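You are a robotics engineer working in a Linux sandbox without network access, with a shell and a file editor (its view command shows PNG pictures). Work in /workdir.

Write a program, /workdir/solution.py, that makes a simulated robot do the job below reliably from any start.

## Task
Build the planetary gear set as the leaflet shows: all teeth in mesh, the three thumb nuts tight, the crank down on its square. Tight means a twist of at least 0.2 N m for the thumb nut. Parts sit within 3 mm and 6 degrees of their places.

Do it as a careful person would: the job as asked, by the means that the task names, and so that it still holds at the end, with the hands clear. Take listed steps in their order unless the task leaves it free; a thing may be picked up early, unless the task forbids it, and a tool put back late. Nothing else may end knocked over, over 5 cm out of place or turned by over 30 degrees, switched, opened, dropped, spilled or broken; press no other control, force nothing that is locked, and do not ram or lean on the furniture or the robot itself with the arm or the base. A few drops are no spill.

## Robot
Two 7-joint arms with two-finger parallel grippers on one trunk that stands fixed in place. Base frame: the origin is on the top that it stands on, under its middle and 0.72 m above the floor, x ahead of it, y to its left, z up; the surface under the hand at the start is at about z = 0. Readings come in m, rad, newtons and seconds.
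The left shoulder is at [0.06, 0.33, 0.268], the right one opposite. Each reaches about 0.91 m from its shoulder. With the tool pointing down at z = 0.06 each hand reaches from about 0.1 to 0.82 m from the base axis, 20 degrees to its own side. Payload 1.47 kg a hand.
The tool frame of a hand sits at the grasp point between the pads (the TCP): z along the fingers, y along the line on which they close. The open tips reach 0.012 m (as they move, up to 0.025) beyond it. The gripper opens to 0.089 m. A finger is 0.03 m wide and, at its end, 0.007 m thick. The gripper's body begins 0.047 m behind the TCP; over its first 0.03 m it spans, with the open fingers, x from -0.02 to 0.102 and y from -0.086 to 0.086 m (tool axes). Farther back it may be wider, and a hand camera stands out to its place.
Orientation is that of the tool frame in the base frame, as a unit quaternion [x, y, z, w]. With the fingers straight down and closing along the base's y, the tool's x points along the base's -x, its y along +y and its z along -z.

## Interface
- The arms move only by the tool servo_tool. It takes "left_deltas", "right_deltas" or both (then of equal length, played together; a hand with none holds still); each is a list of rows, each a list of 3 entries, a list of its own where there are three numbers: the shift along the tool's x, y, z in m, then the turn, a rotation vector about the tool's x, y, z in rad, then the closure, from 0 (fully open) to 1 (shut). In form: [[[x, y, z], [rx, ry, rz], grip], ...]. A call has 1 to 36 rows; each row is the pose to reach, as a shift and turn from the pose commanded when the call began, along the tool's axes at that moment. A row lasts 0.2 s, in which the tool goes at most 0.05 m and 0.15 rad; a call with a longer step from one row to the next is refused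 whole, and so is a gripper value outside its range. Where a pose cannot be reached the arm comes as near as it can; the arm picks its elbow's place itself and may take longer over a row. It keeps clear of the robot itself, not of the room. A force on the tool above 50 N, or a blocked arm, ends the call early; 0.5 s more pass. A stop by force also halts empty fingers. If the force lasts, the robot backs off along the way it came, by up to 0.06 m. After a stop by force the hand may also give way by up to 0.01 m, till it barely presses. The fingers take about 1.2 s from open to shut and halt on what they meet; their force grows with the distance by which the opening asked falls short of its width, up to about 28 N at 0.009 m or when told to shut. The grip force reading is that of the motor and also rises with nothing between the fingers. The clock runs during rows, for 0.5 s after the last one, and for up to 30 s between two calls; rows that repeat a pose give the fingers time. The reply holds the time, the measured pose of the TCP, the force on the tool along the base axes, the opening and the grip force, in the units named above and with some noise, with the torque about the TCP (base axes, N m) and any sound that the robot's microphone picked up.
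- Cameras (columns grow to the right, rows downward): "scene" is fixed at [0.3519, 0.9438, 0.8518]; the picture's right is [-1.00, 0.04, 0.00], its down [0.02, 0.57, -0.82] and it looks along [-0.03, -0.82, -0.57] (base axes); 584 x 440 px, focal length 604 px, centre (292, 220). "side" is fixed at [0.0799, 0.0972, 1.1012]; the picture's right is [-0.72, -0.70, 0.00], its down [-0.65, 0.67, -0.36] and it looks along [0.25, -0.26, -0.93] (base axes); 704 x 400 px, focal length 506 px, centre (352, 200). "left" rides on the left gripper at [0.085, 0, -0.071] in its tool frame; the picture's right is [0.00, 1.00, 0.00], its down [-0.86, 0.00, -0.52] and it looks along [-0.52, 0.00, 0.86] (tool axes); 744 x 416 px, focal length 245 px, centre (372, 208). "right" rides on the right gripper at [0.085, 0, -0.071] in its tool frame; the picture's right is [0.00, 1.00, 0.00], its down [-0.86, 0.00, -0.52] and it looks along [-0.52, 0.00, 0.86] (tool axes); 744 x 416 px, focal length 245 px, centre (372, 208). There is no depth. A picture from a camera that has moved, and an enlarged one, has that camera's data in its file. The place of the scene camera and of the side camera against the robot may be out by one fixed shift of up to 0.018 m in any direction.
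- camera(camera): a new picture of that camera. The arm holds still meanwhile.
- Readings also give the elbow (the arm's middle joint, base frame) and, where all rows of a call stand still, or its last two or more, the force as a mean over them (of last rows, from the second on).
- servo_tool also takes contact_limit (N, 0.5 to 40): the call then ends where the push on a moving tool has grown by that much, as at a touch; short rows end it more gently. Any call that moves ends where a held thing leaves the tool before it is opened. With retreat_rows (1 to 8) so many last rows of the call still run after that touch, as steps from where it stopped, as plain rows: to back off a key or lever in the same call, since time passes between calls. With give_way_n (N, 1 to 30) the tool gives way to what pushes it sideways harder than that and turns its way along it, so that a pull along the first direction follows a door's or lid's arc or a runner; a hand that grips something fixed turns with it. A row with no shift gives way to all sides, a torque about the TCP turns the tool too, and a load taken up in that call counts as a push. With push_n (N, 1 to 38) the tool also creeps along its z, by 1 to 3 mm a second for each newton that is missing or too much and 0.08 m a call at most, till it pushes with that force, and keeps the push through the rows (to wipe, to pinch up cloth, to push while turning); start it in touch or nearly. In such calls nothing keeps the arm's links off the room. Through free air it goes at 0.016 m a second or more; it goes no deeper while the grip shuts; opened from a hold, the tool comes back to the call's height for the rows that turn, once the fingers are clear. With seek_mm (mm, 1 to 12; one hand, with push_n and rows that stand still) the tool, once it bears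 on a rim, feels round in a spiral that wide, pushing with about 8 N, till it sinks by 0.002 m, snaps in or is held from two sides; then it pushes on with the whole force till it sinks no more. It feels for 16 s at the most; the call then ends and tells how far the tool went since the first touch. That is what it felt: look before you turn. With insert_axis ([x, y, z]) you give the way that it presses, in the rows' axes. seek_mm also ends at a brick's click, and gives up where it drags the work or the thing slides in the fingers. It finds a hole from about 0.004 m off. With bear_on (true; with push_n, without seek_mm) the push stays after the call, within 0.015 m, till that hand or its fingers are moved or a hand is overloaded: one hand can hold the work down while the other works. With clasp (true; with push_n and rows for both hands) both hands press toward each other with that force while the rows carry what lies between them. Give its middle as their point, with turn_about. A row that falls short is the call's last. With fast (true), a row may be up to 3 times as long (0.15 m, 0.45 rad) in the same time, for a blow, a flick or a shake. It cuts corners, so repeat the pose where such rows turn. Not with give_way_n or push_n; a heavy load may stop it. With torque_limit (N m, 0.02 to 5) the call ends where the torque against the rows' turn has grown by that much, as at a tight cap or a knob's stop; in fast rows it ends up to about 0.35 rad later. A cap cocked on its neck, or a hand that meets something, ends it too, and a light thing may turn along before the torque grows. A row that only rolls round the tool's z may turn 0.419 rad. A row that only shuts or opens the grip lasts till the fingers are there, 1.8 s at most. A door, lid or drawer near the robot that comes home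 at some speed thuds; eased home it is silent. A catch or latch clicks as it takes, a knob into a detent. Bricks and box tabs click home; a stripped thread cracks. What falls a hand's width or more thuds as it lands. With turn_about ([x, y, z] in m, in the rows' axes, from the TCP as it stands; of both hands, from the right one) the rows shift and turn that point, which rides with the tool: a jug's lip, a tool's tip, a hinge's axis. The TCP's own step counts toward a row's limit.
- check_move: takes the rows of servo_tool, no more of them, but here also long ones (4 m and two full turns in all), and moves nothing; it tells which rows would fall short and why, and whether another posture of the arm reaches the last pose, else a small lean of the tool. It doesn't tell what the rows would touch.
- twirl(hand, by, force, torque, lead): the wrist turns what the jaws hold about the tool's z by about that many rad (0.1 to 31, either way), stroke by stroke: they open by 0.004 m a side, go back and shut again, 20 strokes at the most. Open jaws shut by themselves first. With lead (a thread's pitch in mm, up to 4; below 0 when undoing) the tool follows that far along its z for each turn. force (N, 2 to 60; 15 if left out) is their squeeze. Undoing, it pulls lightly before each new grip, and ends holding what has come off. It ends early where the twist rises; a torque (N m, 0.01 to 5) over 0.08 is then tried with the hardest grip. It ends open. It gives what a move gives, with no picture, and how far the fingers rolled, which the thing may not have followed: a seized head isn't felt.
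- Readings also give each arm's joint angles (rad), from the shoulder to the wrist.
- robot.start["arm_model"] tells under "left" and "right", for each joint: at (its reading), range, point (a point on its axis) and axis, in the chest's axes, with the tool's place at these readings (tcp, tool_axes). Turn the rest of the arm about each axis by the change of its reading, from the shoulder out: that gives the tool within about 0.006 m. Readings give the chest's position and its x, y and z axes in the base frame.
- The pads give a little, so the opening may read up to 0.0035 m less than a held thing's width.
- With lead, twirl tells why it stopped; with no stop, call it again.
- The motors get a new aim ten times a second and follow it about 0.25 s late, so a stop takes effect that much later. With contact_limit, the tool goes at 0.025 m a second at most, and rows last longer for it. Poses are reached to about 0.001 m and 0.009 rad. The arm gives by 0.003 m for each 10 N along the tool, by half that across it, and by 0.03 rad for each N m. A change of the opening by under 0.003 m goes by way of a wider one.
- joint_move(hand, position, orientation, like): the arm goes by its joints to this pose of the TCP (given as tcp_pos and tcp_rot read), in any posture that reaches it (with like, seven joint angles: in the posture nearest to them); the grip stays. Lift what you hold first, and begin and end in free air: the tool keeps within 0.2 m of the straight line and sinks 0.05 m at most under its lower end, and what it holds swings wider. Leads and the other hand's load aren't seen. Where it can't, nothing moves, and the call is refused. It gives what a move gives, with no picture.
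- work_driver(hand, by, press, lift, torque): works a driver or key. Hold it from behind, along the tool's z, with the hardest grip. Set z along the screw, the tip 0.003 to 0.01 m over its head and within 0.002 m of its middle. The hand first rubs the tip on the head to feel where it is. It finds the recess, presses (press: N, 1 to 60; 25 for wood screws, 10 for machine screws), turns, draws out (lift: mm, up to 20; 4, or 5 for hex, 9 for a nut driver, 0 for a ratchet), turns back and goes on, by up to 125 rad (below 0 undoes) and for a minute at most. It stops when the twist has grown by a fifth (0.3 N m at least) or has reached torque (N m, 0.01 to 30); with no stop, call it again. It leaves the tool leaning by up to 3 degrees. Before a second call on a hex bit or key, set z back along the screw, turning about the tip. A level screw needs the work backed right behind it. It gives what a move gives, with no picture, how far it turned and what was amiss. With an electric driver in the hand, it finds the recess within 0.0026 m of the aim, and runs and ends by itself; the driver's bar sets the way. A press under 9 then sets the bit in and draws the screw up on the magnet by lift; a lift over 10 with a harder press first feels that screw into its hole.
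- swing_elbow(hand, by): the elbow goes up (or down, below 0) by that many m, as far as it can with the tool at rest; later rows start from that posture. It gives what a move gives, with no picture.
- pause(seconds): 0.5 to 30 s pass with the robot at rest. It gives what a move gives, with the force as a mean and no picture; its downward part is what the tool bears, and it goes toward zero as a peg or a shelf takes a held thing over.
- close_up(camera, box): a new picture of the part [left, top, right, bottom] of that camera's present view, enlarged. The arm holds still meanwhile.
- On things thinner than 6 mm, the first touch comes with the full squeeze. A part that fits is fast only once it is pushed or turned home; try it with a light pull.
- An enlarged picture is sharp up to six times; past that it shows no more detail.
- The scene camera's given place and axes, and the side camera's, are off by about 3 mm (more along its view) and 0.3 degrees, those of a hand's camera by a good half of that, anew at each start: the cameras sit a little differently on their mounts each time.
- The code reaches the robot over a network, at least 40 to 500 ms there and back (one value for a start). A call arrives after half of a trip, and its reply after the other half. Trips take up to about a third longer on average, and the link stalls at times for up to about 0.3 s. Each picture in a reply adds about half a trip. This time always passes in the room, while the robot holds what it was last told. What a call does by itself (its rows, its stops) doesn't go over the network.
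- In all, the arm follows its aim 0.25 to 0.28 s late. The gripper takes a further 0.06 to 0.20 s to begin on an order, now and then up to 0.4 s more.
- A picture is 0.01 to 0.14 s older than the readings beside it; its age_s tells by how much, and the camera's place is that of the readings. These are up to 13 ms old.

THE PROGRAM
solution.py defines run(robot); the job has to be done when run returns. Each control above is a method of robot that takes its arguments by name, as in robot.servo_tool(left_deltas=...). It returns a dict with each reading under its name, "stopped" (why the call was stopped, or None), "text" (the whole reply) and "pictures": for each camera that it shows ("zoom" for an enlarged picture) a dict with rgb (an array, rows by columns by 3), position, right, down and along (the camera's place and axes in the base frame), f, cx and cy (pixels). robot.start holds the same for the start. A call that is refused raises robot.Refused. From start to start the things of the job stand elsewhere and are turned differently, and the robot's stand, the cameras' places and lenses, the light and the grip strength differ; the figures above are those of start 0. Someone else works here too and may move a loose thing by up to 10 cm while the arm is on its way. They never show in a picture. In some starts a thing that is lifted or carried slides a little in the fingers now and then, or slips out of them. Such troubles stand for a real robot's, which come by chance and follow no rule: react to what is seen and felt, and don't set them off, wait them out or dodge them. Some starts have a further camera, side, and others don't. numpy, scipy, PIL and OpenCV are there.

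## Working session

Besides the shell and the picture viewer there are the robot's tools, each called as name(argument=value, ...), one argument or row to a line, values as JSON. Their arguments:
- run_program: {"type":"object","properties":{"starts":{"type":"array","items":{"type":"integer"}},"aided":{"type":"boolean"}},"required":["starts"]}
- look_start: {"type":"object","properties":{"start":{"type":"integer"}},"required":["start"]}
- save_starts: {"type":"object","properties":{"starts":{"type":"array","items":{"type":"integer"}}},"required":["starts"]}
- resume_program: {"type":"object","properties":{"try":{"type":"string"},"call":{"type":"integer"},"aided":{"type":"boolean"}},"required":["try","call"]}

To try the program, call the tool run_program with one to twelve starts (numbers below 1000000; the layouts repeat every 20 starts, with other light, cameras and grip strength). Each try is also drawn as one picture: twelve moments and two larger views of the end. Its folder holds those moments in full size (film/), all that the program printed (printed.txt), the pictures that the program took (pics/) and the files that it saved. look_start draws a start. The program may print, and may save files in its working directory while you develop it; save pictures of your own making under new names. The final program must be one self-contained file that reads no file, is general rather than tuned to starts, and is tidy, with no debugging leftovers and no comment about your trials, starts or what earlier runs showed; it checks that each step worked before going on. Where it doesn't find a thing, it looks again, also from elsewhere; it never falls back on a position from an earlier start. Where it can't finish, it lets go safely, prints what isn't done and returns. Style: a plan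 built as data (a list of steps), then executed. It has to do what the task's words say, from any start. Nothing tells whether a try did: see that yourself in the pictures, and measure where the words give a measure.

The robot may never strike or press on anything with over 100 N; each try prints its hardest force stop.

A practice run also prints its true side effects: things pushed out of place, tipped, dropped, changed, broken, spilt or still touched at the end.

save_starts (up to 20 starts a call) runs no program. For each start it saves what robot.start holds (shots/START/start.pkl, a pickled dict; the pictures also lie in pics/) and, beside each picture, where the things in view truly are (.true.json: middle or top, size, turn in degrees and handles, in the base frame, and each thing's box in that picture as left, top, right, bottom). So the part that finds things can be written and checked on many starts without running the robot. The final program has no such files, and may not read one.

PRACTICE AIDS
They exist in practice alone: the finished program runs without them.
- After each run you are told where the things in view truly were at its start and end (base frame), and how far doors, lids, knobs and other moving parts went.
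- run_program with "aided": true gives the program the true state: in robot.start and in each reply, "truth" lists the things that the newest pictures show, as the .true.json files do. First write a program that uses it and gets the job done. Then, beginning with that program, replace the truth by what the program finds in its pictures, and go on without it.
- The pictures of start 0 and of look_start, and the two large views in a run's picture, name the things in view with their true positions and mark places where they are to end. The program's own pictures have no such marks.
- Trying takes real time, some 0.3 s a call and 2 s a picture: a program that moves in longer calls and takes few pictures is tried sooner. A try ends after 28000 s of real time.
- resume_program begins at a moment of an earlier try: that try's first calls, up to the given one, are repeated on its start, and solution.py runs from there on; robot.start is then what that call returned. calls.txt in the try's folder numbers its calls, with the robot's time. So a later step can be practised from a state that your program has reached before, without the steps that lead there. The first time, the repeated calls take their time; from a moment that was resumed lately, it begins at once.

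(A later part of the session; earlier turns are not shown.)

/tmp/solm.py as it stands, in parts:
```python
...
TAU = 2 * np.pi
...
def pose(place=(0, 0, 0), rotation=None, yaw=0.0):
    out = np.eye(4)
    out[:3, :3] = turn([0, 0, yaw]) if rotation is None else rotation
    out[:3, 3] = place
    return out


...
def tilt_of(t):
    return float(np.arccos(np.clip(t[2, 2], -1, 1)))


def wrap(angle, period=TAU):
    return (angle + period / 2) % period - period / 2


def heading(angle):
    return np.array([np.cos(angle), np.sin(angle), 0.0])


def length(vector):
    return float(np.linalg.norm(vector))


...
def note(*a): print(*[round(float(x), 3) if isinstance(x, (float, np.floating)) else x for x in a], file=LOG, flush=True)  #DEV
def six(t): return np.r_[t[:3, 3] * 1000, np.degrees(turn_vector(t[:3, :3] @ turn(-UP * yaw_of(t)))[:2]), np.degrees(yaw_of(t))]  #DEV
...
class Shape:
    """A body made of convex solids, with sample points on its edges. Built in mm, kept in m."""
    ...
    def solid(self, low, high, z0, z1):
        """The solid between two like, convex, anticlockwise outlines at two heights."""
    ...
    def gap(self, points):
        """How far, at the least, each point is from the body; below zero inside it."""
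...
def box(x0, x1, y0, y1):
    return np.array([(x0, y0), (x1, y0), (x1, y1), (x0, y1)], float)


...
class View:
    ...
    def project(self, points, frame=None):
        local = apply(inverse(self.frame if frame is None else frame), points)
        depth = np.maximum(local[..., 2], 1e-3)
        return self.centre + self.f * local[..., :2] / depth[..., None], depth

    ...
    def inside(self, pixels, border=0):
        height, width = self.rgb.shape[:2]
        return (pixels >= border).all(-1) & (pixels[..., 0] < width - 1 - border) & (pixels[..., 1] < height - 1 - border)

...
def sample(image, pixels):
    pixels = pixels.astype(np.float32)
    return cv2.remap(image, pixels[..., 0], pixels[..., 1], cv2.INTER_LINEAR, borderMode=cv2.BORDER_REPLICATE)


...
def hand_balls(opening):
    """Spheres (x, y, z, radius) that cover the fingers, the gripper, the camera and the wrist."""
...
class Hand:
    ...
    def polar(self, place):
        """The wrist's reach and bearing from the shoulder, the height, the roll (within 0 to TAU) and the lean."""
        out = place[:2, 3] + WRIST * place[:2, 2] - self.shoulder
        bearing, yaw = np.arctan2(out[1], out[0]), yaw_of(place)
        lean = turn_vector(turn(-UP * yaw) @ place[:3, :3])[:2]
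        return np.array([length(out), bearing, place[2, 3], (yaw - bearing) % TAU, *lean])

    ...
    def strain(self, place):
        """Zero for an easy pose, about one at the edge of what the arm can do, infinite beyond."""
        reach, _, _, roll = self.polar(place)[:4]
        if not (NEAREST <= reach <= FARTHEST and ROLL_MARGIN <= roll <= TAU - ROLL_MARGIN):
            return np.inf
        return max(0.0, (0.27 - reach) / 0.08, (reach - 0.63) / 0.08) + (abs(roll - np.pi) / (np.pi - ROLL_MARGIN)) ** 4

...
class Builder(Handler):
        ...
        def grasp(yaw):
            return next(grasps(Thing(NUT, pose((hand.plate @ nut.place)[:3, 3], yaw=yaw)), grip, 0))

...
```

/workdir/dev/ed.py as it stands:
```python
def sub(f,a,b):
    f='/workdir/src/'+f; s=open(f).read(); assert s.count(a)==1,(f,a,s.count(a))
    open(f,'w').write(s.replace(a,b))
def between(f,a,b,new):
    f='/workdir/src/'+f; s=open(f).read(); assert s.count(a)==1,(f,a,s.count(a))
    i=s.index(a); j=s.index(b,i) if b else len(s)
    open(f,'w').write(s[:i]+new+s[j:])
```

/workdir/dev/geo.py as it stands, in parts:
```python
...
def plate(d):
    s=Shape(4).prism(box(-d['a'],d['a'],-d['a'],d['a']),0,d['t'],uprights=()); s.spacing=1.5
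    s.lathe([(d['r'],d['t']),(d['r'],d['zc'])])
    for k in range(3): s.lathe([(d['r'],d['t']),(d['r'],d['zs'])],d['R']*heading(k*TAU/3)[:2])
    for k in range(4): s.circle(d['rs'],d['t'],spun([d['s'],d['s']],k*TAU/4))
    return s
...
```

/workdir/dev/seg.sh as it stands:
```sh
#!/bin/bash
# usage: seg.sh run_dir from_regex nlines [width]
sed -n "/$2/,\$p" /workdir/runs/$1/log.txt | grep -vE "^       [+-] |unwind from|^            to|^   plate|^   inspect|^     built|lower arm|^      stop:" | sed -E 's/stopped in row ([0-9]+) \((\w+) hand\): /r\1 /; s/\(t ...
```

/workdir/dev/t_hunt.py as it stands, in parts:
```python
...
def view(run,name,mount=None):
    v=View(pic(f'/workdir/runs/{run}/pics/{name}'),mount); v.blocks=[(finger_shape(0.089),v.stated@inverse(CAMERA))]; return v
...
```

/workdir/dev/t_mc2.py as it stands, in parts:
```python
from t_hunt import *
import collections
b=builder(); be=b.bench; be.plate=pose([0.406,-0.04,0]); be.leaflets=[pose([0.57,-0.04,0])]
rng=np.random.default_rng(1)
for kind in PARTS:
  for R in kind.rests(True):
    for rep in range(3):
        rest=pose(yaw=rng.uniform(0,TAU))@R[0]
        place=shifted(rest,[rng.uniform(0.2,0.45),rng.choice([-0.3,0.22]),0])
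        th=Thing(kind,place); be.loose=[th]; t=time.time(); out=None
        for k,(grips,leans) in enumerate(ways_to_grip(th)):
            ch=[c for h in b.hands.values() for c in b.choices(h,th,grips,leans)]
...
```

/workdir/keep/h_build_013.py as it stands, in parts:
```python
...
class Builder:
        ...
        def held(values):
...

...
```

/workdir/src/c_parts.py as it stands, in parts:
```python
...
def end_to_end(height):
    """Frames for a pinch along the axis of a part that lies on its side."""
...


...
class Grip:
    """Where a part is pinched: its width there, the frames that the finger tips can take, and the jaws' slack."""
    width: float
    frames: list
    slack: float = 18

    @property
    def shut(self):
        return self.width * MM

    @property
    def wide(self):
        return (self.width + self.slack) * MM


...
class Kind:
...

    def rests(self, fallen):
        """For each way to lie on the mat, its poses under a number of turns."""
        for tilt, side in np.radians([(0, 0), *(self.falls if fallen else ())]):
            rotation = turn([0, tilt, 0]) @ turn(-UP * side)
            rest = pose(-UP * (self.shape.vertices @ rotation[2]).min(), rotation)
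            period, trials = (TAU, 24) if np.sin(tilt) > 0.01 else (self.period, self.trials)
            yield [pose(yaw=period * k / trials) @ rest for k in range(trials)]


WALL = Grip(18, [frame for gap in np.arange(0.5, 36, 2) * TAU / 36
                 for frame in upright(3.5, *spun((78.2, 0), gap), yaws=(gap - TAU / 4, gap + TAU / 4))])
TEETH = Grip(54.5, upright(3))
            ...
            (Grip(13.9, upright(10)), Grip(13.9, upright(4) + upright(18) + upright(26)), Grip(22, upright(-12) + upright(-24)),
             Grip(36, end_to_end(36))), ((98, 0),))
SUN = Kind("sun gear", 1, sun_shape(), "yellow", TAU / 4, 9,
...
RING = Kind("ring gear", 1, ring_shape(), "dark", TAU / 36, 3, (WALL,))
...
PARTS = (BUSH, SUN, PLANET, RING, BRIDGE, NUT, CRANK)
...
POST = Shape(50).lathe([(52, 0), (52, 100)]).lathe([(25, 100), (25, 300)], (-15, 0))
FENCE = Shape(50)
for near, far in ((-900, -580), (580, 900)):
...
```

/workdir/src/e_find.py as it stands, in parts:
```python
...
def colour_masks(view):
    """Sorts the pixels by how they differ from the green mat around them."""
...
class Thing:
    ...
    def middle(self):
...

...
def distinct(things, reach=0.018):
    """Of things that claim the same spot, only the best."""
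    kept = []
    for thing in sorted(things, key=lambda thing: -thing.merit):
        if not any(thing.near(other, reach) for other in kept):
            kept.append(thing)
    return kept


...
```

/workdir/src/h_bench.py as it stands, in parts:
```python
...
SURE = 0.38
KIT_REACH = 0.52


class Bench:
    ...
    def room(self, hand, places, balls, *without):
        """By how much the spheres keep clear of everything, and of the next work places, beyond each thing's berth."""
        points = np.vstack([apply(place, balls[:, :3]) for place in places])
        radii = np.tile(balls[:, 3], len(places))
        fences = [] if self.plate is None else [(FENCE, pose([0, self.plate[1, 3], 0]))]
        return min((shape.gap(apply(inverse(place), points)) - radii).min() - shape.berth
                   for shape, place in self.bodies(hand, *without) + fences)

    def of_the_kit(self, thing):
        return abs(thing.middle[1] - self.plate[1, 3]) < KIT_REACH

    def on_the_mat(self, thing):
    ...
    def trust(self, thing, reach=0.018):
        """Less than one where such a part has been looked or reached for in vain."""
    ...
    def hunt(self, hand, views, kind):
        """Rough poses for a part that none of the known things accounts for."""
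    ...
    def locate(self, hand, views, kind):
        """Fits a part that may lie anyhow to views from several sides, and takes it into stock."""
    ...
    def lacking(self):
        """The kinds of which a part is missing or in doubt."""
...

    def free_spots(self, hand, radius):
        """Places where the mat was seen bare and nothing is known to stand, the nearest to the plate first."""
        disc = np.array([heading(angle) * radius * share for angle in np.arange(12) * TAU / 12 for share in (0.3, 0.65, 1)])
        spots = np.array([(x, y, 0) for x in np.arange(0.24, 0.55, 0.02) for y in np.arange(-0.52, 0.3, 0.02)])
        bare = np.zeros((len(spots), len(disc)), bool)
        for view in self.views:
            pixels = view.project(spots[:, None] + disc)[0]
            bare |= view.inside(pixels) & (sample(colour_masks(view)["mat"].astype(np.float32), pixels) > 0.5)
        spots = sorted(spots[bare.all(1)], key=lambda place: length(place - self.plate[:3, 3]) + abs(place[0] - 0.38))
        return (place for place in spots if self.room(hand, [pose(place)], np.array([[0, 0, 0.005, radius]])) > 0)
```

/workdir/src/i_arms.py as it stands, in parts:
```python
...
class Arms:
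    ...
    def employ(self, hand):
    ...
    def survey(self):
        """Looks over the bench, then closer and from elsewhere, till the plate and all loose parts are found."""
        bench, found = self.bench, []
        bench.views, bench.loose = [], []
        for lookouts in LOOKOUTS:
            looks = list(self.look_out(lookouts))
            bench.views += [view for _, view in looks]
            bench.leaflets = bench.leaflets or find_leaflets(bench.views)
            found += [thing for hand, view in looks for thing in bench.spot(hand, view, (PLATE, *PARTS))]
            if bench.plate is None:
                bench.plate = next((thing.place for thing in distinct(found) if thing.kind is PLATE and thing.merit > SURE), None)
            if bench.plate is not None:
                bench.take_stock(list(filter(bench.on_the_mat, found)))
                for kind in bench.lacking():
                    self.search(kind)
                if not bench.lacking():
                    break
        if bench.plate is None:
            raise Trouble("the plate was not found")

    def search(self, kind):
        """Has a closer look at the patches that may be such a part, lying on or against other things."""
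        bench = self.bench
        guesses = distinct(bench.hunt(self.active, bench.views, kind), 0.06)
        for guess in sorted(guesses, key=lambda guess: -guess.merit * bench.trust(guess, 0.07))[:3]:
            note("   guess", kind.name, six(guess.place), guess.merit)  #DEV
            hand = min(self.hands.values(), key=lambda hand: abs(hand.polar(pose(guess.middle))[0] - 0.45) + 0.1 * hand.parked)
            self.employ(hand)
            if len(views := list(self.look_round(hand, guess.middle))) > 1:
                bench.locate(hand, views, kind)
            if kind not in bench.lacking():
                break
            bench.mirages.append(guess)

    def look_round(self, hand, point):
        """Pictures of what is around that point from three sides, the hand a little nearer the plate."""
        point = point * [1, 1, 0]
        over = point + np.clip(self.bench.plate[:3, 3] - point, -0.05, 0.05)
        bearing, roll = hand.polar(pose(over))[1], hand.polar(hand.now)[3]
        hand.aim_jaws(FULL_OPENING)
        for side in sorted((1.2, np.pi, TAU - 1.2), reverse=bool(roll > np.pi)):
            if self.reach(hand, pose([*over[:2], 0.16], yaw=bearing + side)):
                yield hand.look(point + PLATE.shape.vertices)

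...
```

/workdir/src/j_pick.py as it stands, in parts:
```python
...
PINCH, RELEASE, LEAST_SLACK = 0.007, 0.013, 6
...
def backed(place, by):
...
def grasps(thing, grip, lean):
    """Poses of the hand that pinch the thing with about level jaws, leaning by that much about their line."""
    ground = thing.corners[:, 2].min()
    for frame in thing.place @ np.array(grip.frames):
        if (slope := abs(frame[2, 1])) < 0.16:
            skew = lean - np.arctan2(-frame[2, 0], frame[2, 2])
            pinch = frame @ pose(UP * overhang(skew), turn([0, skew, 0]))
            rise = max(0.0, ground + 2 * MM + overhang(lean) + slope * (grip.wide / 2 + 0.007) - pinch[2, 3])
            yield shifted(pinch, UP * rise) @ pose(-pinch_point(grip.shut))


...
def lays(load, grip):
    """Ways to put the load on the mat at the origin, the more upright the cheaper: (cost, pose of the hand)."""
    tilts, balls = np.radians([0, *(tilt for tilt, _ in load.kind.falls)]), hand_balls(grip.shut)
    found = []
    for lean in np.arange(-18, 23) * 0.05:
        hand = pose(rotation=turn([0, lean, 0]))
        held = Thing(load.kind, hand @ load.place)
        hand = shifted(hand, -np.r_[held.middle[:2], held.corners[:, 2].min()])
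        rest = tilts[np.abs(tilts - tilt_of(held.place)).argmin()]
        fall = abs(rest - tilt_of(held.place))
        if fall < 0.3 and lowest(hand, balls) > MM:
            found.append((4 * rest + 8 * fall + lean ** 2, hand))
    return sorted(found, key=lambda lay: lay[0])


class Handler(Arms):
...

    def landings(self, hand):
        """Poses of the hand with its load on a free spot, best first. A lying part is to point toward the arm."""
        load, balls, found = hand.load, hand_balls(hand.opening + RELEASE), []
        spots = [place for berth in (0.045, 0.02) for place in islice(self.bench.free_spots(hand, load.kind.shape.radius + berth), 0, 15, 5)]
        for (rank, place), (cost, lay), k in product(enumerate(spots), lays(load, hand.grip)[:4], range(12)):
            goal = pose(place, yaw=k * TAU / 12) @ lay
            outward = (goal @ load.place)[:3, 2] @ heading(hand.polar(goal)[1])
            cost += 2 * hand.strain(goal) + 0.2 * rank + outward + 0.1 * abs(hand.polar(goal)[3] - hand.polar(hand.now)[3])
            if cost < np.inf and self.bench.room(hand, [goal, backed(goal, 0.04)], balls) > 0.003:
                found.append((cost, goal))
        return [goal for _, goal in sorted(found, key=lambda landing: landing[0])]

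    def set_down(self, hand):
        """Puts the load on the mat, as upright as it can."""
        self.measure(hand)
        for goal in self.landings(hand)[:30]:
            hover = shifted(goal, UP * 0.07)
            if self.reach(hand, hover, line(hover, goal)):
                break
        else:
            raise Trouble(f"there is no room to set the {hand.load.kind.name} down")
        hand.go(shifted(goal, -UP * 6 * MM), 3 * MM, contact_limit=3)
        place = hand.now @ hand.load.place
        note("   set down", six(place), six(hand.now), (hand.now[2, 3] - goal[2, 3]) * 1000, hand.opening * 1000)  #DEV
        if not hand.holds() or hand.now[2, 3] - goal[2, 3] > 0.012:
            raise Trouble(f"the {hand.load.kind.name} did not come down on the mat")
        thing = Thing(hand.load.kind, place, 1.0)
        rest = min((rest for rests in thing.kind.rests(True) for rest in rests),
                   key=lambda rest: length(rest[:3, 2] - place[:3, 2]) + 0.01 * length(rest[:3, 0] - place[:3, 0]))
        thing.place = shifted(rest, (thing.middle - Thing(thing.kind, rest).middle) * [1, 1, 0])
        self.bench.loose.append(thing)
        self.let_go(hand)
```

```bash
cd /workdir; dev/seg.sh 017_start6 "DROPPED.*planet" 200 170 | head -24; echo;  dev/seg.sh 017_start6 "DROPPED.*nut" 200 210 | grep -vE "^ (close|gripped|in hand|down|stock)" | head -50
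```

```text
DROPPED mat planet gear [394.7 136.8] 0.6
TROUBLE dropped 398.1 [386.8 120.5 146.6 31.8 -13.1 -112.7] 0.0
 stock []
 TRUTH planet gear [385. 140. 31.] 44 57.0
 approach left [386.8 157.4 44.8 0. 0. 135.0] 2.1 27.6 18 [0]
 seen [380.2 149.7 26.7 59.6 67.4 -56.5] 0.2 [(([427., 386., 0., 90.]), (0.29)), (([445., 363., -0., -90.]), (0.21)), (([380., 150., 62., 65.]), (0.21))]
TROUBLE the planet gear is no longer there 443.6 [384.7 154.8 106.3 0.0 -0.1 135.2] 88.1
 stock ['planet gear']
 guess planet gear [401.1 147.7 23.5 42.6 -58.5 -74.2] 2.875
 located planet gear [390.5 148.5 18.7 35.4 -26.1 -34.0] 44.0 0.6 1798 3.0
 stock []
 TRUTH planet gear [385. 140. 31.] 44 57.0
 approach left [372.3 124.0 54.6 27.4 -20.7 55.7] 1.4 27.6 18 [0]
 seen [389.7 148.2 18.7 35.4 -26.2 -34.1] 0.6 [(([385., 139., -130., 31.]), (0.12)), (([402., 164., 0., 0.]), (0.11)), (([359., 394., 86., 26.]), (0.1))]
 close [389.8 148.6 18.7 35.4 -26.1 -34.0] [0.1 0.3 2.9] 0.8 662
 gripped [-0.0 -0.1 0.2 -0.1 -0.0 0.0] 27.7 [0.5, 0.6, -0.9] 23.0
 in hand [1. 0.6 -0.9] [-0.9 0.9 0.6] 0.7 427
 down [0.9 0.2 -0.7] [-0.4, -0.5, 1.5] [-0.01, 0.0, 0.0] 27.7
STEP planet gear 2 in mesh 565.6
 approach right [316.7 -294.5 44.8 0. 0. -168.4] 0.6 27.6 18 [0]
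 seen [316.4 -294.6 -0. 0. 0. 11.1] 0.7 [(([316., -295., 0., 0.]), (0.43)), (([375., -402., -16., 89.]), (0.12))]
 close [316.5 -294.5 -0. 0. 0. 11.1] [0.0 0.1 0.8] 0.9 622
 gripped [-0.0 -0.2 0.1 0.0 -0.3 0.1] 28.3 [0.1, 0.1, 0.4] 22.7
 in hand [-0.2 -0.5 -0.1] [0.0 0.3 0.0] 0.8 397

DROPPED thing thumb nut [509.6 71.5] 0.0
TROUBLE dropped 750.6 [508.9 71. 129.7 0.3 -0.0 165.7] 0.0
 guess thumb nut [402.8 -99.9 13.8 -30.8 73.7 66.5] 1.744
 located thumb nut [455.1 -12.8 20.9 -108.4 -43.2 102.7] 116.7 0.1 518 2.147
 guess thumb nut [524.2 68.8 20.8 -121.8 -62.9 136.7] 1.624
 located thumb nut [495.8 74.1 -0.3 1. -0.6 -34.2] 1.2 0.7 506 2.562
 guess thumb nut [452.9 -7.8 20.3 11.8 -84.9 38.8] 1.517
 located thumb nut [445.2 -5.0 3.9 -23.1 12.6 -95.7] 26.3 0.1 398 2.159
 guess thumb nut [412.8 -93.9 11.0 -16.5 18.1 108.9] 3.658
 located thumb nut [445.1 -75.0 29.6 99.6 126.9 -104.5] 161.3 0.1 588 2.09
 guess thumb nut [14.8 39.0 12.3 6.1 -18.2 52.2] 2.115
 check: 25 right hand would fall short: row 25 (row 25: the arm would m ... (row 25: the arm would meet the robot's body; short by 0.0 m and 0.0 rad; no clear posture reaches the last pose from here; it does wi
 check: 25 right hand would fall short: row 25 (row 25: the arm would m ... (row 25: the arm would meet the robot's body; short by 0.0 m and 0.0 rad; no clear posture reaches the last pose from here; it does wi
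 check: 24 right hand would fall short: row 24 (row 24: the arm would m ... (row 24: the arm would meet the robot's body; short by 0.0 m and 0.0 rad; no clear posture reaches the last pose from here; it does wi
 check: 27 right hand would fall short: row 26, 27 (row 26: the arm wou ... (row 26: the arm would meet the robot's body; short by 0.0 m and 0.0 rad; no clear posture reaches the last pose from here; it does wi
 located thumb nut [51.8 0.5 107.5 -59.8 -0.0 101.8] 59.8 0.3 352 1.03
 guess thumb nut [415.2 10.1 37.3 123.3 -69.9 -91.0] 3.173
 located thumb nut [448.7 -77.5 21.2 138.9 79.9 -133.3] 160.3 0.1 455 2.068
 TRUTH gear bridge [419. -40. 54.] 0 -90.0
 approach right [495.5 73.9 35.2 -0.1 -0.3 -109.2] 1.0 25 18 [0]
 seen [495.9 73.5 -0.3 1. -0.7 -34.8] 0.8 []
TROUBLE r8 the force on the tool changed by as much as was asked [495.3 74.3 45.9 -0.0 -0.3 -109.9] 42.9
 guess thumb nut [87.7 -304.5 41.0 -4.8 -111.9 173.9] 1.341
 check: 14 left hand would fall short: row 9, 10, 11, 12, 13, 14 (row 9 ... (row 9: the arm would meet the other arm; short by 0.0 m and 0.1 rad; no clear posture reaches the last pose from here)
 check: 20 left hand would fall short: row 18, 19, 20 (row 18: the arm ... (row 18: the arm would meet the other arm; short by 0.0 m and 0.0 rad; no clear posture reaches the last pose from here)
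 check: 24 left hand would fall short: row 23, 24 (row 23: the arm woul ... (row 23: the arm would meet the other arm; short by 0.0 m and 0.0 rad; no clear posture reaches the last pose from here)
 check: 23 left hand would fall short: row 22, 23 (row 22: the arm woul ... (row 22: the arm would meet the other arm; short by 0.0 m and 0.0 rad; no clear posture reaches the last pose from here)
 check: 8 left hand would fall short: row 6, 7, 8 (row 6: the arm woul ... (row 6: the arm would meet the other arm; short by 0.0 m and 0.0 rad; no clear posture reaches the last pose from here)
 check: 14 left hand would fall short: row 12, 13, 14 (row 12: the arm ... (row 12: the arm would meet the other arm; short by 0.0 m and 0.0 rad; no clear posture reaches the last pose from here)
 check: 18 left hand would fall short: row 16, 17, 18 (row 16: the arm ... (row 16: the arm would meet the other arm; short by 0.0 m and 0.0 rad; no clear posture reaches the last pose from here)
 check: 17 left hand would fall short: row 15, 16, 17 (row 15: the arm ... (row 15: the arm would meet the other arm; short by 0.0 m and 0.0 rad; no clear posture reaches the last pose from here)
 check: 16 left hand would fall short: row 12, 13, 14, 15, 16 (row 12: ... (row 12: the arm would meet the other arm; short by 0.0 m and 0.0 rad; no clear posture reaches the last pose from here)
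 check: 28 left hand would fall short: row 27, 28 (row 27: the arm woul ... (row 27: the arm would meet the other arm; short by 0.0 m and 0.0 rad; no clear posture reaches the last pose from here)
 check: 32 left hand would fall short: row 31, 32 (row 31: the arm woul ... (row 31: the arm would meet the other arm; short by 0.0 m and 0.0 rad; no clear posture reaches the last pose from here)
 check: 31 left hand would fall short: row 30, 31 (row 30: the arm woul ... (row 30: the arm would meet the other arm; short by 0.0 m and 0.0 rad; no clear posture reaches the last pose from here)
 guess thumb nut [409.9 -95.4 30.3 -44.9 141.1 41.8] 1.769
 located thumb nut [441.9 10.1 13.3 60.5 21.8 7.1] 64.3 0.1 500 2.06
 guess thumb nut [532.9 76.4 13.4 0.4 -93.2 -106.5] 1.651
 located thumb nut [494.0 71.2 27.1 -128.6 109.5 68.7] 168.9 0.3 770 2.619
 guess thumb nut [413.3 -9.4 29.8 -105.0 1.8 79.7] 2.982
 located thumb nut [447.4 -78.6 -1.6 12.0 20.9 60.7] 24.1 0.1 278 2.162
 guess thumb nut [410.9 -101.3 21.6 -69.7 28.8 116.7] 3.664
 located thumb nut [439.1 -79.2 20.4 -18.4 100.8 16.5] 102.5 0.1 531 2.099
 guess thumb nut [520.3 77.5 3.7 0.7 3.5 -137.9] 2.442
 located thumb nut [496.6 73.7 -0.6 0.2 -1.4 24.9] 1.4 0.7 502 2.625
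 TRUTH gear bridge [419. -40. 54.] 0 -90.0
 approach right [495.8 73.8 34.8 -0.4 -1.2 -110.0] 1.6 25 18 [0]
 seen [496.0 73.7 -0.6 0.1 -1.4 24.3] 0.8 []
TROUBLE r8 the force on the tool changed by as much as was asked [495.1 73.5 45. -0.3 -1.3 -110.1] 42.2
 guess thumb nut [9.8 -43.9 1.3 -22.2 -12.2 -107.1] 1.405
```

```bash
cd /workdir; grep -n "calibrate" runs/017_start10/log.txt; ls runs/017_start10/pics | grep png | tr '\n' ' ' | cut -c1-2400; grep -n "stock" runs/017_start10/log.txt | head -3 | cut -c1-220
```

```text
18:calibrate left [-0.04 -1.2   3.27  0.76 -2.6  -1.23 -1.44  0.07  0.47] 0.786 1846
37:calibrate right [-2.02  0.36  0.96 -0.74 -0.26  0.79 -0.05 -0.31 -1.48] 0.796 1627
000_left.png 000_right.png 000_scene.png 000_side.png 008_right.png 011_right.png 015_right.png 024_left.png 027_left.png 031_zoom.png 035_zoom.png 038_zoom.png 042_left.png 046_zoom.png 052_zoom.png 064_left.png 068_zoom.png 078_zoom.png 079_left.png 088_zoom.png 100_zoom.png 103_zoom.png 107_zoom.png 112_right.png 115_zoom.png 123_zoom.png 124_right.png 135_zoom.png 138_right.png 142_zoom.png 160_zoom.png 163_zoom.png 166_zoom.png 170_right.png 173_right.png 176_right.png 184_left.png 187_left.png 191_zoom.png 194_zoom.png 197_zoom.png 201_zoom.png 204_zoom.png 207_zoom.png 211_zoom.png 214_zoom.png 217_zoom.png 228_right.png 231_right.png 235_right.png 238_right.png 241_right.png 244_right.png 245_right.png 249_right.png 252_zoom.png 257_zoom.png 267_right.png 270_zoom.png 277_zoom.png 278_right.png 289_zoom.png 290_right.png 297_zoom.png 304_zoom.png 308_zoom.png 311_zoom.png 314_right.png 317_right.png 320_right.png 328_left.png 331_left.png 335_zoom.png 338_zoom.png 341_zoom.png 344_zoom.png 347_zoom.png 350_zoom.png 361_right.png 364_right.png 367_right.png 370_right.png 373_right.png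 377_right.png 378_right.png 382_right.png 390_right.png 393_right.png 396_right.png 403_left.png 407_left.png 410_zoom.png 414_zoom.png 417_zoom.png 420_zoom.png 423_zoom.png 426_zoom.png 437_right.png 440_right.png 443_right.png 446_right.png 449_right.png 452_right.png 464_zoom.png 467_zoom.png 470_zoom.png 471_left.png 483_right.png 486_right.png 489_right.png 496_left.png 499_left.png 503_zoom.png 506_zoom.png 509_zoom.png 512_zoom.png 515_zoom.png 518_zoom.png 521_zoom.png 524_zoom.png 528_zoom.png 538_right.png 541_right.png 544_right.png 547_right.png 550_right.png 553_right.png 564_zoom.png 567_zoom.png 570_zoom.png 571_left.png 582_right.png 585_right.png 589_right.png 596_left.png 599_left.png 602_zoom.png 605_zoom.png 608_zoom.png 612_zoom.png 615_zoom.png 618_zoom.png 628_right.png 631_right.png 634_right.png 637_right.png 640_right.png 643_right.png 654_zoom.png 657_zoom.png 660_zoom.png 661_left.png 672_right.png 675_right.png 678_right.png 686_left.png 689_left.png 692_zoom.png 695_zoom.png 698_zoom.png 701_zoom.png 704_zoom.png 707_zoom.png 710_zoom.png 714_zoom.png 717_zoom.png 720_zoom.png 723_zoom.png 726_zoom.png 736_right.png 739_right.png 742_right.png 745_right.png 748_right.png 751_right.png 763_zoom.png 766_zoom.png 769_zoom.png 772_zoom.png 775_
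3:   stock [307.2   10.86   0.     0.     0.     0.06] [467.67  10.96   0.     0.     0.     0.49] [424.48 640.9    0.     0.     0.     0.37] []
62:   stock [305.71  10.62   0.     0.     0.    -0.  ] [467.67  10.96   0.     0.     0.     0.49] [424.48 640.9    0.     0.     0.     0.37] ['bush', 'thumb nut']
80:   stock [305.71  10.62   0.     0.     0.    -0.  ] [467.67  10.96   0.     0.     0.     0.49] [424.48 640.9    0.     0.     0.     0.37] ['bush']
```

```bash
cd /workdir; cat > /tmp/t3.py <<'E'
from t_hunt import *
run='017_start10'
M={'left':np.array([-0.04,-1.2,3.27,0.76,-2.6,-1.23])/1000,'right':np.array([-2.02,0.36,0.96,-0.74,-0.26,0.79])/1000}
P=np.array([0.306,0.01,0.02]); tiles=[]
for n in '160_zoom 163_zoom 166_zoom 304_zoom 308_zoom 311_zoom 170_right 173_right 176_right 184_left 187_left 317_right'.split():
    v=view(run,n); px,d=v.project(P); h=0.075*v.f/d
    A=np.array([[160/h,0,160-px[0]*160/h],[0,160/h,160-px[1]*160/h]])
    tiles.append(cv2.warpAffine(v.rgb[...,::-1],A,(320,320),flags=cv2.INTER_CUBIC))
cv2.imwrite('/tmp/m.png',np.vstack([np.hstack(tiles[k:k+3]) for k in (0,3)]+[np.hstack([cv2.resize(t,(160,160)) for t in tiles[6:]])]))
E
./py /tmp/t3.py
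```

```text
(no output)
```

View /tmp/m.png

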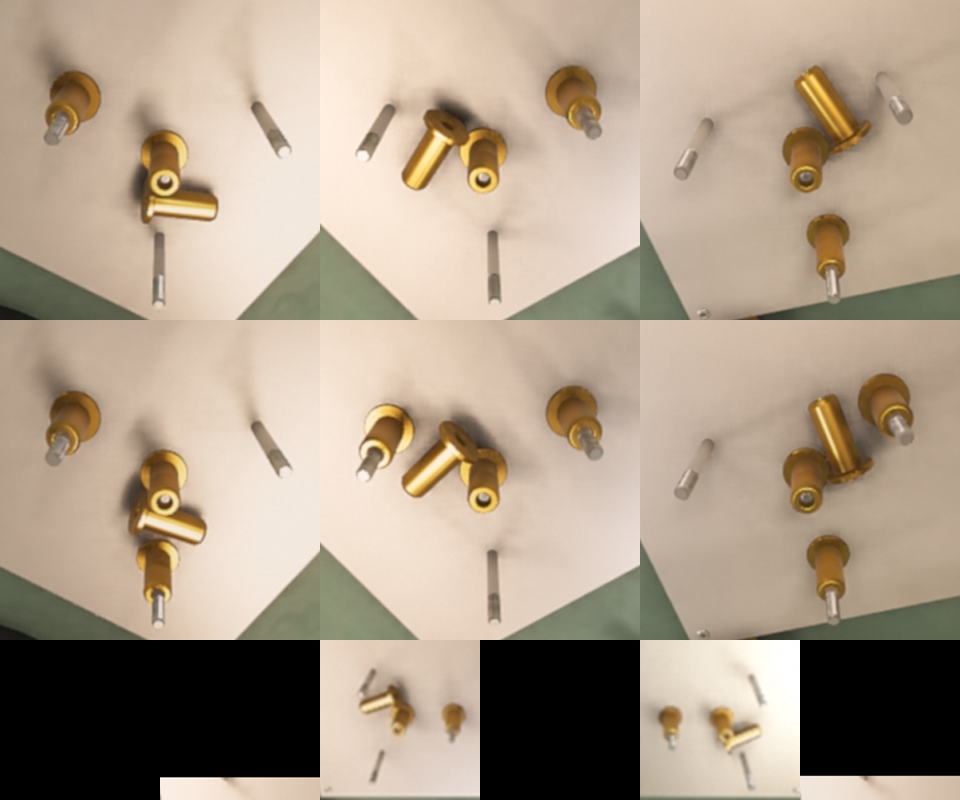

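```bash
cd /workdir; dev/seg.sh 017_start4 "DROPPED" 400 150 | grep -vE "^ (close|gripped|in hand|down|check|stock)" | sed -n '1,/STEP sun/p' | head -48; echo;  dev/seg.sh 017_start8 "DROPPED.*crank" 400 150 | grep -vE "^ (close|gripped|down|stock|check)" | head -44
```

```text
DROPPED plate bush [418.5 -125.4] 0.5
TROUBLE dropped 96.0 [415.9 -117.1 131.7 -27.9 -6.1 101.9] 0.0
 guess bush [289.5 335.8 48.8 27.7 -21.5 -48.6] 1.226
 located bush [271.1 346.9 3.1 -16.2 20.6 -61.7] 26.2 0.1 823 2.0
 guess bush [253.7 357.2 6.1 44.6 53.8 -125.2] 2.803
calibrate right [2.4 1.7 0.8 -1.6 2.7 0.8 -0.3 0.2 1.0] 0.8 1737
 located bush [261.0 348.4 24.9 -40.9 125.1 152.6] 131.6 0.1 667 2.061
 TRUTH flanged bush [434. -175. 19.] 98 136.0
 approach right [182.0 -27.5 35.3 0. 0. -105.] 0.1 13.9 18 [0]
 seen [183.0 -28.8 -0. 0. 0. -0.] 0.7 [(([183., -29., 0., 0.]), (0.4)), (([246., -291., 34., -92.]), (0.35))]
 approach right [183.0 -28.8 35.3 0. 0. -120.] 0.1 13.9 18 [0]
 seen [183.0 -28.8 -0. 0. 0. -0.] 0.0 [(([151., 17., 0., 0.]), (0.58))]
 approach right [150.5 17.2 35.3 0. 0. -105.] 0.1 13.9 18 [0]
 seen [150.6 17.0 0. 0. 0. -0.] 0.7 [(([151., 17., 0., 0.]), (0.39))]
STEP bush on stud 1 332.2
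 approach right [246.0 -158.5 35.3 0. 0. -105.] 0.5 13.9 18 [0]
 seen [246.3 -158.8 -0. 0. 0. -0.] 0.7 [(([246., -159., 0., 0.]), (0.41))]
 worked None [48.0 -0.3 16.1 0.1 0.3 -45.1]
STEP bush on stud 2 372.1
 approach left [169.4 -226.0 39.4 -33.2 -8.9 105.] 2.2 13.9 18 [0]
 seen [172.1 -235.8 0. 0. 0. -0.0] 0.8 [(([172., -236., 0., 0.]), (0.48))]
 set down [241.1 -121.5 1.5 -0.4 -0.1 15.1] [235.5 -112.1 39. -29.7 -17.2 119.8] 1.4 13.7
 approach left [241.1 -121.4 35.3 0. 0. 105.] 0.1 13.9 18 [0]
 seen [240.6 -120.5 0. 0. 0. 0.] 0.7 [(([241., -121., 0., 0.]), (0.45))]
STEP bush on stud 3 456.7
TROUBLE no bush was found 456.7 [382.4 -97.1 150.1 -0.0 -0.2 119.4] 88.4
 guess bush [287.3 336.2 54.7 46.8 -6.5 69.8] 1.25
 located bush [272.4 352.4 31.8 -68.8 139.7 107.9] 155.7 0.1 624 2.143
 guess bush [248.6 382.2 17.9 38.4 2.6 39.5] 1.118
 located bush [272.9 345.5 8.4 -6.4 -29.0 -170.6] 29.7 0.1 817 2.106
 guess bush [447.2 -161.0 13.7 61.7 -58.5 87.0] 2.313
 located bush [446.3 -162.3 20.7 73.9 -65.7 -93.7] 98.8 0.7 658 2.482
 TRUTH flanged bush [434. -175. 19.] 98 136.0
 approach right [435.7 -177.7 38.7 4.5 5.3 -130.5] 9.0 13.9 18 [1]
 seen [445.8 -162.4 20.7 74.7 -64.7 -93.0] 0.7 []
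 set down [249.9 -105.8 13.2 84.0 -48.4 -74.9] [239.1 -122.6 30.7 -2.3 1.5 -120.] 1.9 12.7
 approach right [240.5 -122.0 27.3 -0. 0. -120.] 7.0 13.9 18 [1]
 seen [248.6 -106.1 11.5 86.5 -45.9 -117.9] 0.7 [(([249., -106., 84., -51.]), (0.35))]
 set down [248.9 -104.3 51.0 87.1 -50.0 -119.3] [238.4 -122.1 64.9 0.1 -0.3 -120.] 38.1 0.0
TROUBLE the bush did not come down on the mat 701.4 [238.4 -122.1 64.9 0.1 -0.3 -120.] 0.0
 guess bush [239.9 -122.1 9.2 40.9 -94.7 48.0] 2.448
 located bush [240.2 -121.2 10.9 42.7 -88.3 -132.7] 98.1 0.7 650 2.659
 TRUTH flanged bush [224. -129. 9.] 98 118.0
 approach left [222.6 -127.5 29.0 -5.7 -2.6 24.9] 7.2 13.9 18 [1]
 seen [240.2 -121.0 10.9 44.0 -87.7 -131.9] 0.7 [(([240., -121., 44., -88.]), (0.35)), (([284., 358., 50., -85.]), (0.15))]
 set down [259.2 -42.1 11.5 0.8 -97.4 -164.4] [239.8 -41.9 30.3 0. -0.1 0.2] 0.2 13.0
 approach left [233.0 -42.3 30.9 0. -20.0 -0.] 4.4 13.9 18 [1]
 seen [259.3 -42.2 11.5 1.0 -97.9 -179.3] 0.8 [(([259., -42., 1., -98.]), (0.43))]

DROPPED edge crank [314.1 89.8] 0.0
TROUBLE dropped 1538.0 [313.9 89.2 126.9 -0.0 0.2 -165.7] 0.0
 guess crank [244.1 150.0 19.9 96.9 43.3 -150.9] 2.289
 located crank [243.9 151.0 13.0 83.7 35.7 -148.1] 91.0 0.5 1200 3.0
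 TRUTH gear bridge [418. 10. 54.] 0 -89.0
 TRUTH crank [249. 126. 13.] 91 -157.0
 approach right [227.1 97.2 28.7 -2.4 5.7 -66.7] 4.1 13.6 18 [1]
 seen [243.7 150.8 13.0 83.6 36. -148.] 0.6 [(([243., 151., 82., 37.]), (0.27))]
 in hand [-0.1 0.2 2.1] [-1.4 -2.6 -0.5] 0.7 368
 set down [376.9 -199.9 7.0 -1.0 -40.2 103.3] [357.4 -160.7 47.1 -0.2 48.6 179.7] -1.9 13.6
 approach right [330.3 -170.4 44.1 3.8 -0.3 175.4] 0.9 13.6 18 [1]
 seen [372.9 -200.7 13.8 2.6 -89.9 100.6] 0.6 [(([373., -201., 2., -90.]), (0.33))]
 in hand [-0.1 -0.4 0.4] [-1.5 -1.4 -1.3] 0.8 368
 set down [375.3 -202.2 7.8 -1.7 -39.4 103.0] [357.6 -163.4 48.9 0.0 48.9 179.8] -0.7 13.6
 approach right [328.8 -169.4 44.0 -5.7 -0.7 -173.0] 0.9 13.6 18 [1]
 seen [365.0 -209.9 13.8 -25.6 -86.2 82.4] 0.6 [(([365., -210., -25., -87.]), (0.53)), (([359., -201., -156., -47.]), (0.09))]
 approach right [334.3 -162.5 29.6 5.7 -1.7 163.4] 4.2 13.6 18 [1]
 seen [365.1 -209.7 13.8 -23.6 -86.8 83.7] 0.6 [(([365., -210., -24., -87.]), (0.34))]
 in hand [-0.4 -0.5 0.3] [-1.5 -1.3 -1.3] 0.7 368
 set down [374.9 -201.1 7.6 -1.4 -39.9 103.1] [356.4 -162.4 48. 0.2 48.6 179.7] -1.0 13.8
 approach right [328.4 -171.5 44.1 3.8 -0.3 175.4] 1.6 13.6 18 [1]
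 seen [371.8 -203.6 13.8 -10.0 -89.4 92.6] 0.6 [(([372., -203., -9., -90.]), (0.25))]
 in hand [0.5 -0.6 -0.7] [-1.1 -0.4 -0.9] 0.7 365
 set down [377.4 -198.8 7.6 -0.4 -40.7 103.6] [359.8 -160.9 48.5 0.2 48.5 -179.7] -0.8 13.7
 approach right [326.4 -167.3 40.3 -3.0 -20.6 -172.0] 1.5 13.6 18 [1]
 seen [370.1 -203.1 13.8 -11.4 -89.2 91.7] 0.6 [(([369., -203., -13., -89.]), (0.25)), (([357., -170., 28., -29.]), (0.11))]
 approach left [332.1 -161.3 29.6 5.9 -0.7 172.7] 4.2 13.6 18 [1]
 seen [370.4 -203.0 13.8 -10.1 -89.4 92.5] 0.6 [(([370., -202., -8., -90.]), (0.22))]
 in hand [-0.2 -0.4 1.0] [-1.6 -1.2 -1.4] 0.7 368
 set down [397.5 218.2 8.0 -1.9 -39.9 102.6] [379.4 257.3 48.2 -0.1 48.7 179.8] -0.7 13.2
 approach left [351.0 248.1 44.1 3.8 -0.3 175.4] 0.9 13.6 18 [1]
 seen [396.0 216.6 13.8 -1.0 -89.9 98.3] 0.6 [(([396., 217., -1., -90.]), (0.34))]
 in hand [1.1 0.0 -0.6] [-1.2 -0.4 -0.8] 0.7 357
 set down [396.6 219.4 8.2 -1.0 -41.1 103.2] [380.1 258.2 48.7 -0.0 48.4 -179.8] -0.6 13.4
TROUBLE the crank can't be set upright 1904.8 [409.9 258.4 75.7 -0.0 48.4 -179.8] 26.4
 guess crank [381. 209.8 4.0 -32.8 -2.3 -103.2] 2.892
 located crank [395.5 215.3 10.8 -25.8 -81.7 81.8] 85.7 0.5 1151 3.0
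 TRUTH gear bridge [418. 10. 54.] 0 -89.0
 TRUTH crank [373. 226. 13.] 91 73.0
 approach left [364.7 263.5 26.9 5.3 -1.7 162.0] 3.6 13.6 18 [1]
 seen [396.3 215.1 13.8 -25.8 -86.2 82.3] 0.6 [(([396., 215., -26., -86.]), (0.33))]
 in hand [0.6 0.1 -0.8] [-1.2 1.4 -0.3] 0.7 365
 set down [374.0 -210.0 8.0 19.5 -34.7 133.9] [340.5 -184.7 49.2 -25.9 44.4 -149.8] -0.6 13.6
 approach left [317.5 -205.3 44.0 -4.6 -3.4 36.9] 1.0 13.6 18 [1]
```

```bash
cd /workdir; cat > /tmp/e.py <<'E'
from ed import *
between('c_parts.py','FENCE = Shape(50)',None,'''# Around the plate: the wall behind the bench, and the work places to both sides.
FENCE = Shape(50).solid(box(378, 500, -900, 900), box(378, 500, -900, 900), 0, 900)
for near, far in ((-900, -580), (580, 900)):
    FENCE.solid(box(-500, 500, near, far), box(-500, 500, near, far), 0, 160)


''')
sub('h_bench.py',"[(FENCE, pose([0, self.plate[1, 3], 0]))]","[(FENCE, pose(self.plate[:3, 3]))]")
sub('h_bench.py',"KIT_REACH = 0.52\n","KIT_WIDTH, KIT_DEPTH = 0.52, 0.34\n")
sub('h_bench.py',"        return abs(thing.middle[1] - self.plate[1, 3]) < KIT_REACH\n",
"""        ahead, aside, _ = thing.middle - self.plate[:3, 3]
        return abs(aside) < KIT_WIDTH and ahead < KIT_DEPTH and POST.gap(thing.middle[None])[0] > 0.005
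""")
between('h_bench.py','    def free_spots(',None,'''    def free_spots(self, hand, radius):
        """Places in easy reach where the mat was seen bare and nothing is known to stand, the nearest to the plate first."""
        disc = np.array([heading(angle) * radius * share for angle in np.arange(12) * TAU / 12 for share in (0.3, 0.65, 1)])
        spots = [self.plate[:3, 3] * [1, 1, 0] + (x, y, 0) for x in np.arange(-0.2, 0.13, 0.02) for y in np.arange(-0.38, 0.37, 0.02)]
        spots = np.array([place for place in spots if 0.3 < hand.polar(pose(place))[0] < 0.6 and place[0] > 0.2
                          and all(length(place - thing.middle) > thing.kind.shape.radius for thing in self.loose)])
        bare = np.zeros((len(spots), len(disc)), bool)
        for view in self.views:
            pixels = view.project(spots[:, None] + disc)[0]
            bare |= view.inside(pixels) & (sample(colour_masks(view)["mat"].astype(np.float32), pixels) > 0.5)
        spots = sorted(spots[bare.all(1)], key=lambda place: length(place - self.plate[:3, 3]) + abs(hand.polar(pose(place))[0] - 0.45))
        return (place for place in spots if self.room(hand, [pose(place)], np.array([[0, 0, 0.005, radius]])) > 0)


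''')
sub('e_find.py','''    """Of things that claim the same spot, only the best."""''','''    """Of things that claim the same spot, only the best. The ring has room for others inside it."""''')
sub('e_find.py',"if not any(thing.near(other, reach) for other in kept):","if not any(thing.near(other, reach) and (thing.kind is RING) == (other.kind is RING) for other in kept):")
sub('i_arms.py','''                for kind in bench.lacking():
                    self.search(kind)
                if not''','''                self.search()
                if not''')
between('i_arms.py','    def search(self, kind):','    def look_round(','''    def search(self):
        """Looks closely at the plate and at patches that may be a missing part, lying on or against other things."""
        bench = self.bench
        if bench.lacking():
            self.examine(bench.plate[:3, 3])
        for kind in bench.lacking():
            guesses = distinct(bench.hunt(self.active, bench.views, kind), 0.06)
            for guess in sorted(guesses, key=lambda guess: -guess.merit * bench.trust(guess, 0.07))[:3]:
                if kind in bench.lacking():
                    note("   guess", kind.name, six(guess.place), guess.merit)  #DEV
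                    self.examine(guess.middle)
                    bench.mirages += [guess] * (kind in bench.lacking())

    def examine(self, point):
        hand = min(self.hands.values(), key=lambda hand: abs(hand.polar(pose(point))[0] - 0.45) + 0.1 * hand.parked)
        self.employ(hand)
        if len(views := list(self.look_round(hand, point))) > 1:
            for kind in self.bench.lacking():
                self.bench.locate(hand, views, kind)

''')
sub('c_parts.py','''    """Where a part is pinched: its width there, the frames that the finger tips can take, and the jaws' slack."""
    width: float
    frames: list
''','''    """Where a part is pinched: its width there, the frames that the finger tips can take, and the jaws' slack.

    Where the part is round, a frame may swivel a little about its z.
    """
    width: float
    frames: list
    swivel: float = TAU / 48
''')
sub('c_parts.py',"yaws=(gap - TAU / 4, gap + TAU / 4))])","yaws=(gap - TAU / 4, gap + TAU / 4))], swivel=0)")
sub('c_parts.py',"Grip(36, end_to_end(36)))","Grip(36, end_to_end(36), swivel=0))")
sub('j_pick.py','''    for frame in thing.place @ np.array(grip.frames):
''','''    for frame in thing.place @ np.array(grip.frames):
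        if not thing.upright:
            frame = frame @ pose(yaw=np.clip(wrap(np.arctan2(frame[2, 1], frame[2, 0]), np.pi), -grip.swivel, grip.swivel))
''')
between('c_parts.py','    def rests(self, fallen):','        for tilt, side in np.radians','''    def nearest_rest(self, place):
        """The tilt at which the part comes to rest from this pose, and the angle through which it falls to get there."""
        tilt, side = tilt_of(place), np.arctan2(place[2, 1], -place[2, 0])
        falls = [(rest, np.hypot(tilt - rest, np.sin(rest) * wrap(side + way, self.period) if self.period else 0))
                 for rest, way in np.radians([(0, 0), *self.falls])]
        return min(falls, key=lambda fall: fall[1])

    def rests(self, fallen):
        """For each way to lie on the mat, its poses under a number of turns."""
''')
sub('j_pick.py','''    tilts, balls = np.radians([0, *(tilt for tilt, _ in load.kind.falls)]), hand_balls(grip.shut)
    found = []
''','''    found, balls = [], hand_balls(grip.shut)
''')
sub('j_pick.py','''        rest = tilts[np.abs(tilts - tilt_of(held.place)).argmin()]
        fall = abs(rest - tilt_of(held.place))
''','''        rest, fall = load.kind.nearest_rest(held.place)
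''')
between('j_pick.py','    def landings(self, hand):','    def set_down(','''    def righting_cost(self, hand, thing):
        """How hard it would be to take a lying thing up aslant, so as to set it on its foot."""
        grip = thing.kind.grips[0]
        slanted = [grasp for lean in (-0.75, 0.75) for grasp in grasps(thing, grip, lean) if grasp[:2, 2] @ thing.place[:2, 2] > 0]
        return min([4, *(hand.strain(grasp) + hand.strain(backed(grasp, 0.08)) for grasp in slanted
                         if self.bench.room(hand, [grasp, backed(grasp, 0.08)], hand_balls(grip.wide)) > 0.01)])

    def landings(self, hand):
        """Poses of the hand with its load on a free spot, best first."""
        load, balls, found = hand.load, hand_balls(hand.opening + RELEASE), []
        spots = [place for berth in (0.045, 0.02) for place in islice(self.bench.free_spots(hand, load.kind.shape.radius + berth), 0, 32, 8)]
        for (rank, place), (cost, lay), k in product(enumerate(spots), lays(load, hand.grip)[:3], range(12)):
            goal = pose(place, yaw=k * TAU / 12) @ lay
            cost += 2 * hand.strain(goal) + 0.15 * rank + 0.1 * abs(hand.polar(goal)[3] - hand.polar(hand.now)[3])
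            if cost < np.inf and self.bench.room(hand, [goal, backed(goal, 0.04)], balls) > 0.003:
                laid = Thing(load.kind, goal @ load.place)
                found.append((cost + (self.righting_cost(hand, laid) if tilt_of(laid.place) > 1 else 0), goal))
        return [goal for _, goal in sorted(found, key=lambda landing: landing[0])]

''')
E
./py /tmp/e.py; cat > /tmp/t4.py <<'E'
from t_hunt import *
for kind in PARTS:
    for R in kind.rests(True):
        print(kind.name,[np.degrees(kind.nearest_rest(r)).round() for r in R[:1]],end='; ')
E
./py /tmp/t4.py; ./py dev/t_mc2.py | grep -E "bush 98|crank (90|163|40)|nut [79]"
```

```text
bush [array([0., 0.])]; bush [array([98.,  0.])]; sun gear [array([0., 0.])]; sun gear [array([113.,   0.])]; sun gear [array([113.,   0.])]; sun gear [array([113.,   0.])]; planet gear [array([0., 0.])]; planet gear [array([90.,  0.])]; planet gear [array([134.,   0.])]; planet gear [array([180.,   0.])]; ring gear [array([0., 0.])]; bridge [array([0., 0.])]; thumb nut [array([0., 0.])]; thumb nut [array([73.,  0.])]; thumb nut [array([90.,  0.])]; thumb nut [array([180.,   0.])]; crank [array([0., 0.])]; crank [array([28.,  0.])]; crank [array([40.,  0.])]; crank [array([40.,  0.])]; crank [array([90.,  0.])]; crank [array([90.,  0.])]; crank [array([163.,   0.])]; bush 98 [ 207. -300.] (0, 36, 8.1, 22, 'lean', 7, 'hold', 3, 'ends', 98) 0.9
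bush 98 [335. 220.] (0, 181, 2.64, 13.9, 'lean', 52, 'hold', 3, 'ends', 1) 1.8
bush 98 [ 276. -300.] (0, 106, 2.66, 13.9, 'lean', 34, 'hold', 4, 'ends', 1) 1.2
thumb nut 73 [381. 220.] (0, 43, 2.87, 25, 'lean', 21, 'hold', 3, 'ends', 1) 0.3
thumb nut 73 [308. 220.] (0, 45, 1.88, 25, 'lean', 60, 'hold', 5, 'ends', 1) 0.3
thumb nut 73 [403. 220.] (0, 42, 1.88, 25, 'lean', 60, 'hold', 5, 'ends', 1) 0.3
thumb nut 90 [336. 220.] (0, 26, 4.84, 25, 'lean', 20, 'hold', 4, 'ends', 7) 0.2
thumb nut 90 [ 261. -300.] (0, 8, 3.28, 25, 'lean', 20, 'hold', 4, 'ends', 7) 0.1
thumb nut 90 [218. 220.] (0, 15, 5.55, 25, 'lean', 0, 'hold', 9, 'ends', 73) 0.2
crank 40 [ 349. -300.] (0, 49, 0.87, 13.6, 'lean', 20, 'hold', 9, 'ends', 0) 0.7
crank 40 [325. 220.] (0, 63, 0.82, 13.6, 'lean', 20, 'hold', 9, 'ends', 0) 0.6
crank 40 [322. 220.] (0, 55, 0.83, 13.6, 'lean', 20, 'hold', 9, 'ends', 0) 0.5
crank 40 [ 327. -300.] (0, 55, 0.82, 13.6, 'lean', 20, 'hold', 9, 'ends', 0) 0.5
crank 40 [274. 220.] (0, 60, 0.83, 13.6, 'lean', 20, 'hold', 9, 'ends', 0) 0.5
crank 40 [237. 220.] (0, 63, 0.94, 13.6, 'lean', 0, 'hold', 8, 'ends', 0) 0.5
crank 90 [300. 220.] (0, 7, 5.55, 13.6, 'lean', 52, 'hold', 2, 'ends', 1) 0.1
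crank 90 [ 231. -300.] (0, 2, 8.8, 13.6, 'lean', 0, 'hold', 12, 'ends', 90) 0.1
crank 90 [247. 220.] (0, 8, 2.58, 13.6, 'lean', 60, 'hold', 4, 'ends', 1) 0.1
crank 90 [ 410. -300.] (0, 10, 4.39, 13.6, 'lean', 52, 'hold', 2, 'ends', 1) 0.1
crank 90 [ 444. -300.] (0, 8, 2.22, 13.6, 'lean', 60, 'hold', 4, 'ends', 1) 0.1
crank 90 [330. 220.] (0, 10, 2.36, 13.6, 'lean', 60, 'hold', 4, 'ends', 1) 0.1
crank 163 [299. 220.] (0, 63, 11.54, 26.8, 'lean', 0, 'hold', 21, 'ends', 163) 0.7
crank 163 [447. 220.] (0, 65, 11.65, 13.6, 'lean', 0, 'hold', 24, 'ends', 163) 0.6
crank 163 [290. 220.] (0, 95, 11.51, 13.6, 'lean', 0, 'hold', 24, 'ends', 163) 0.9
```

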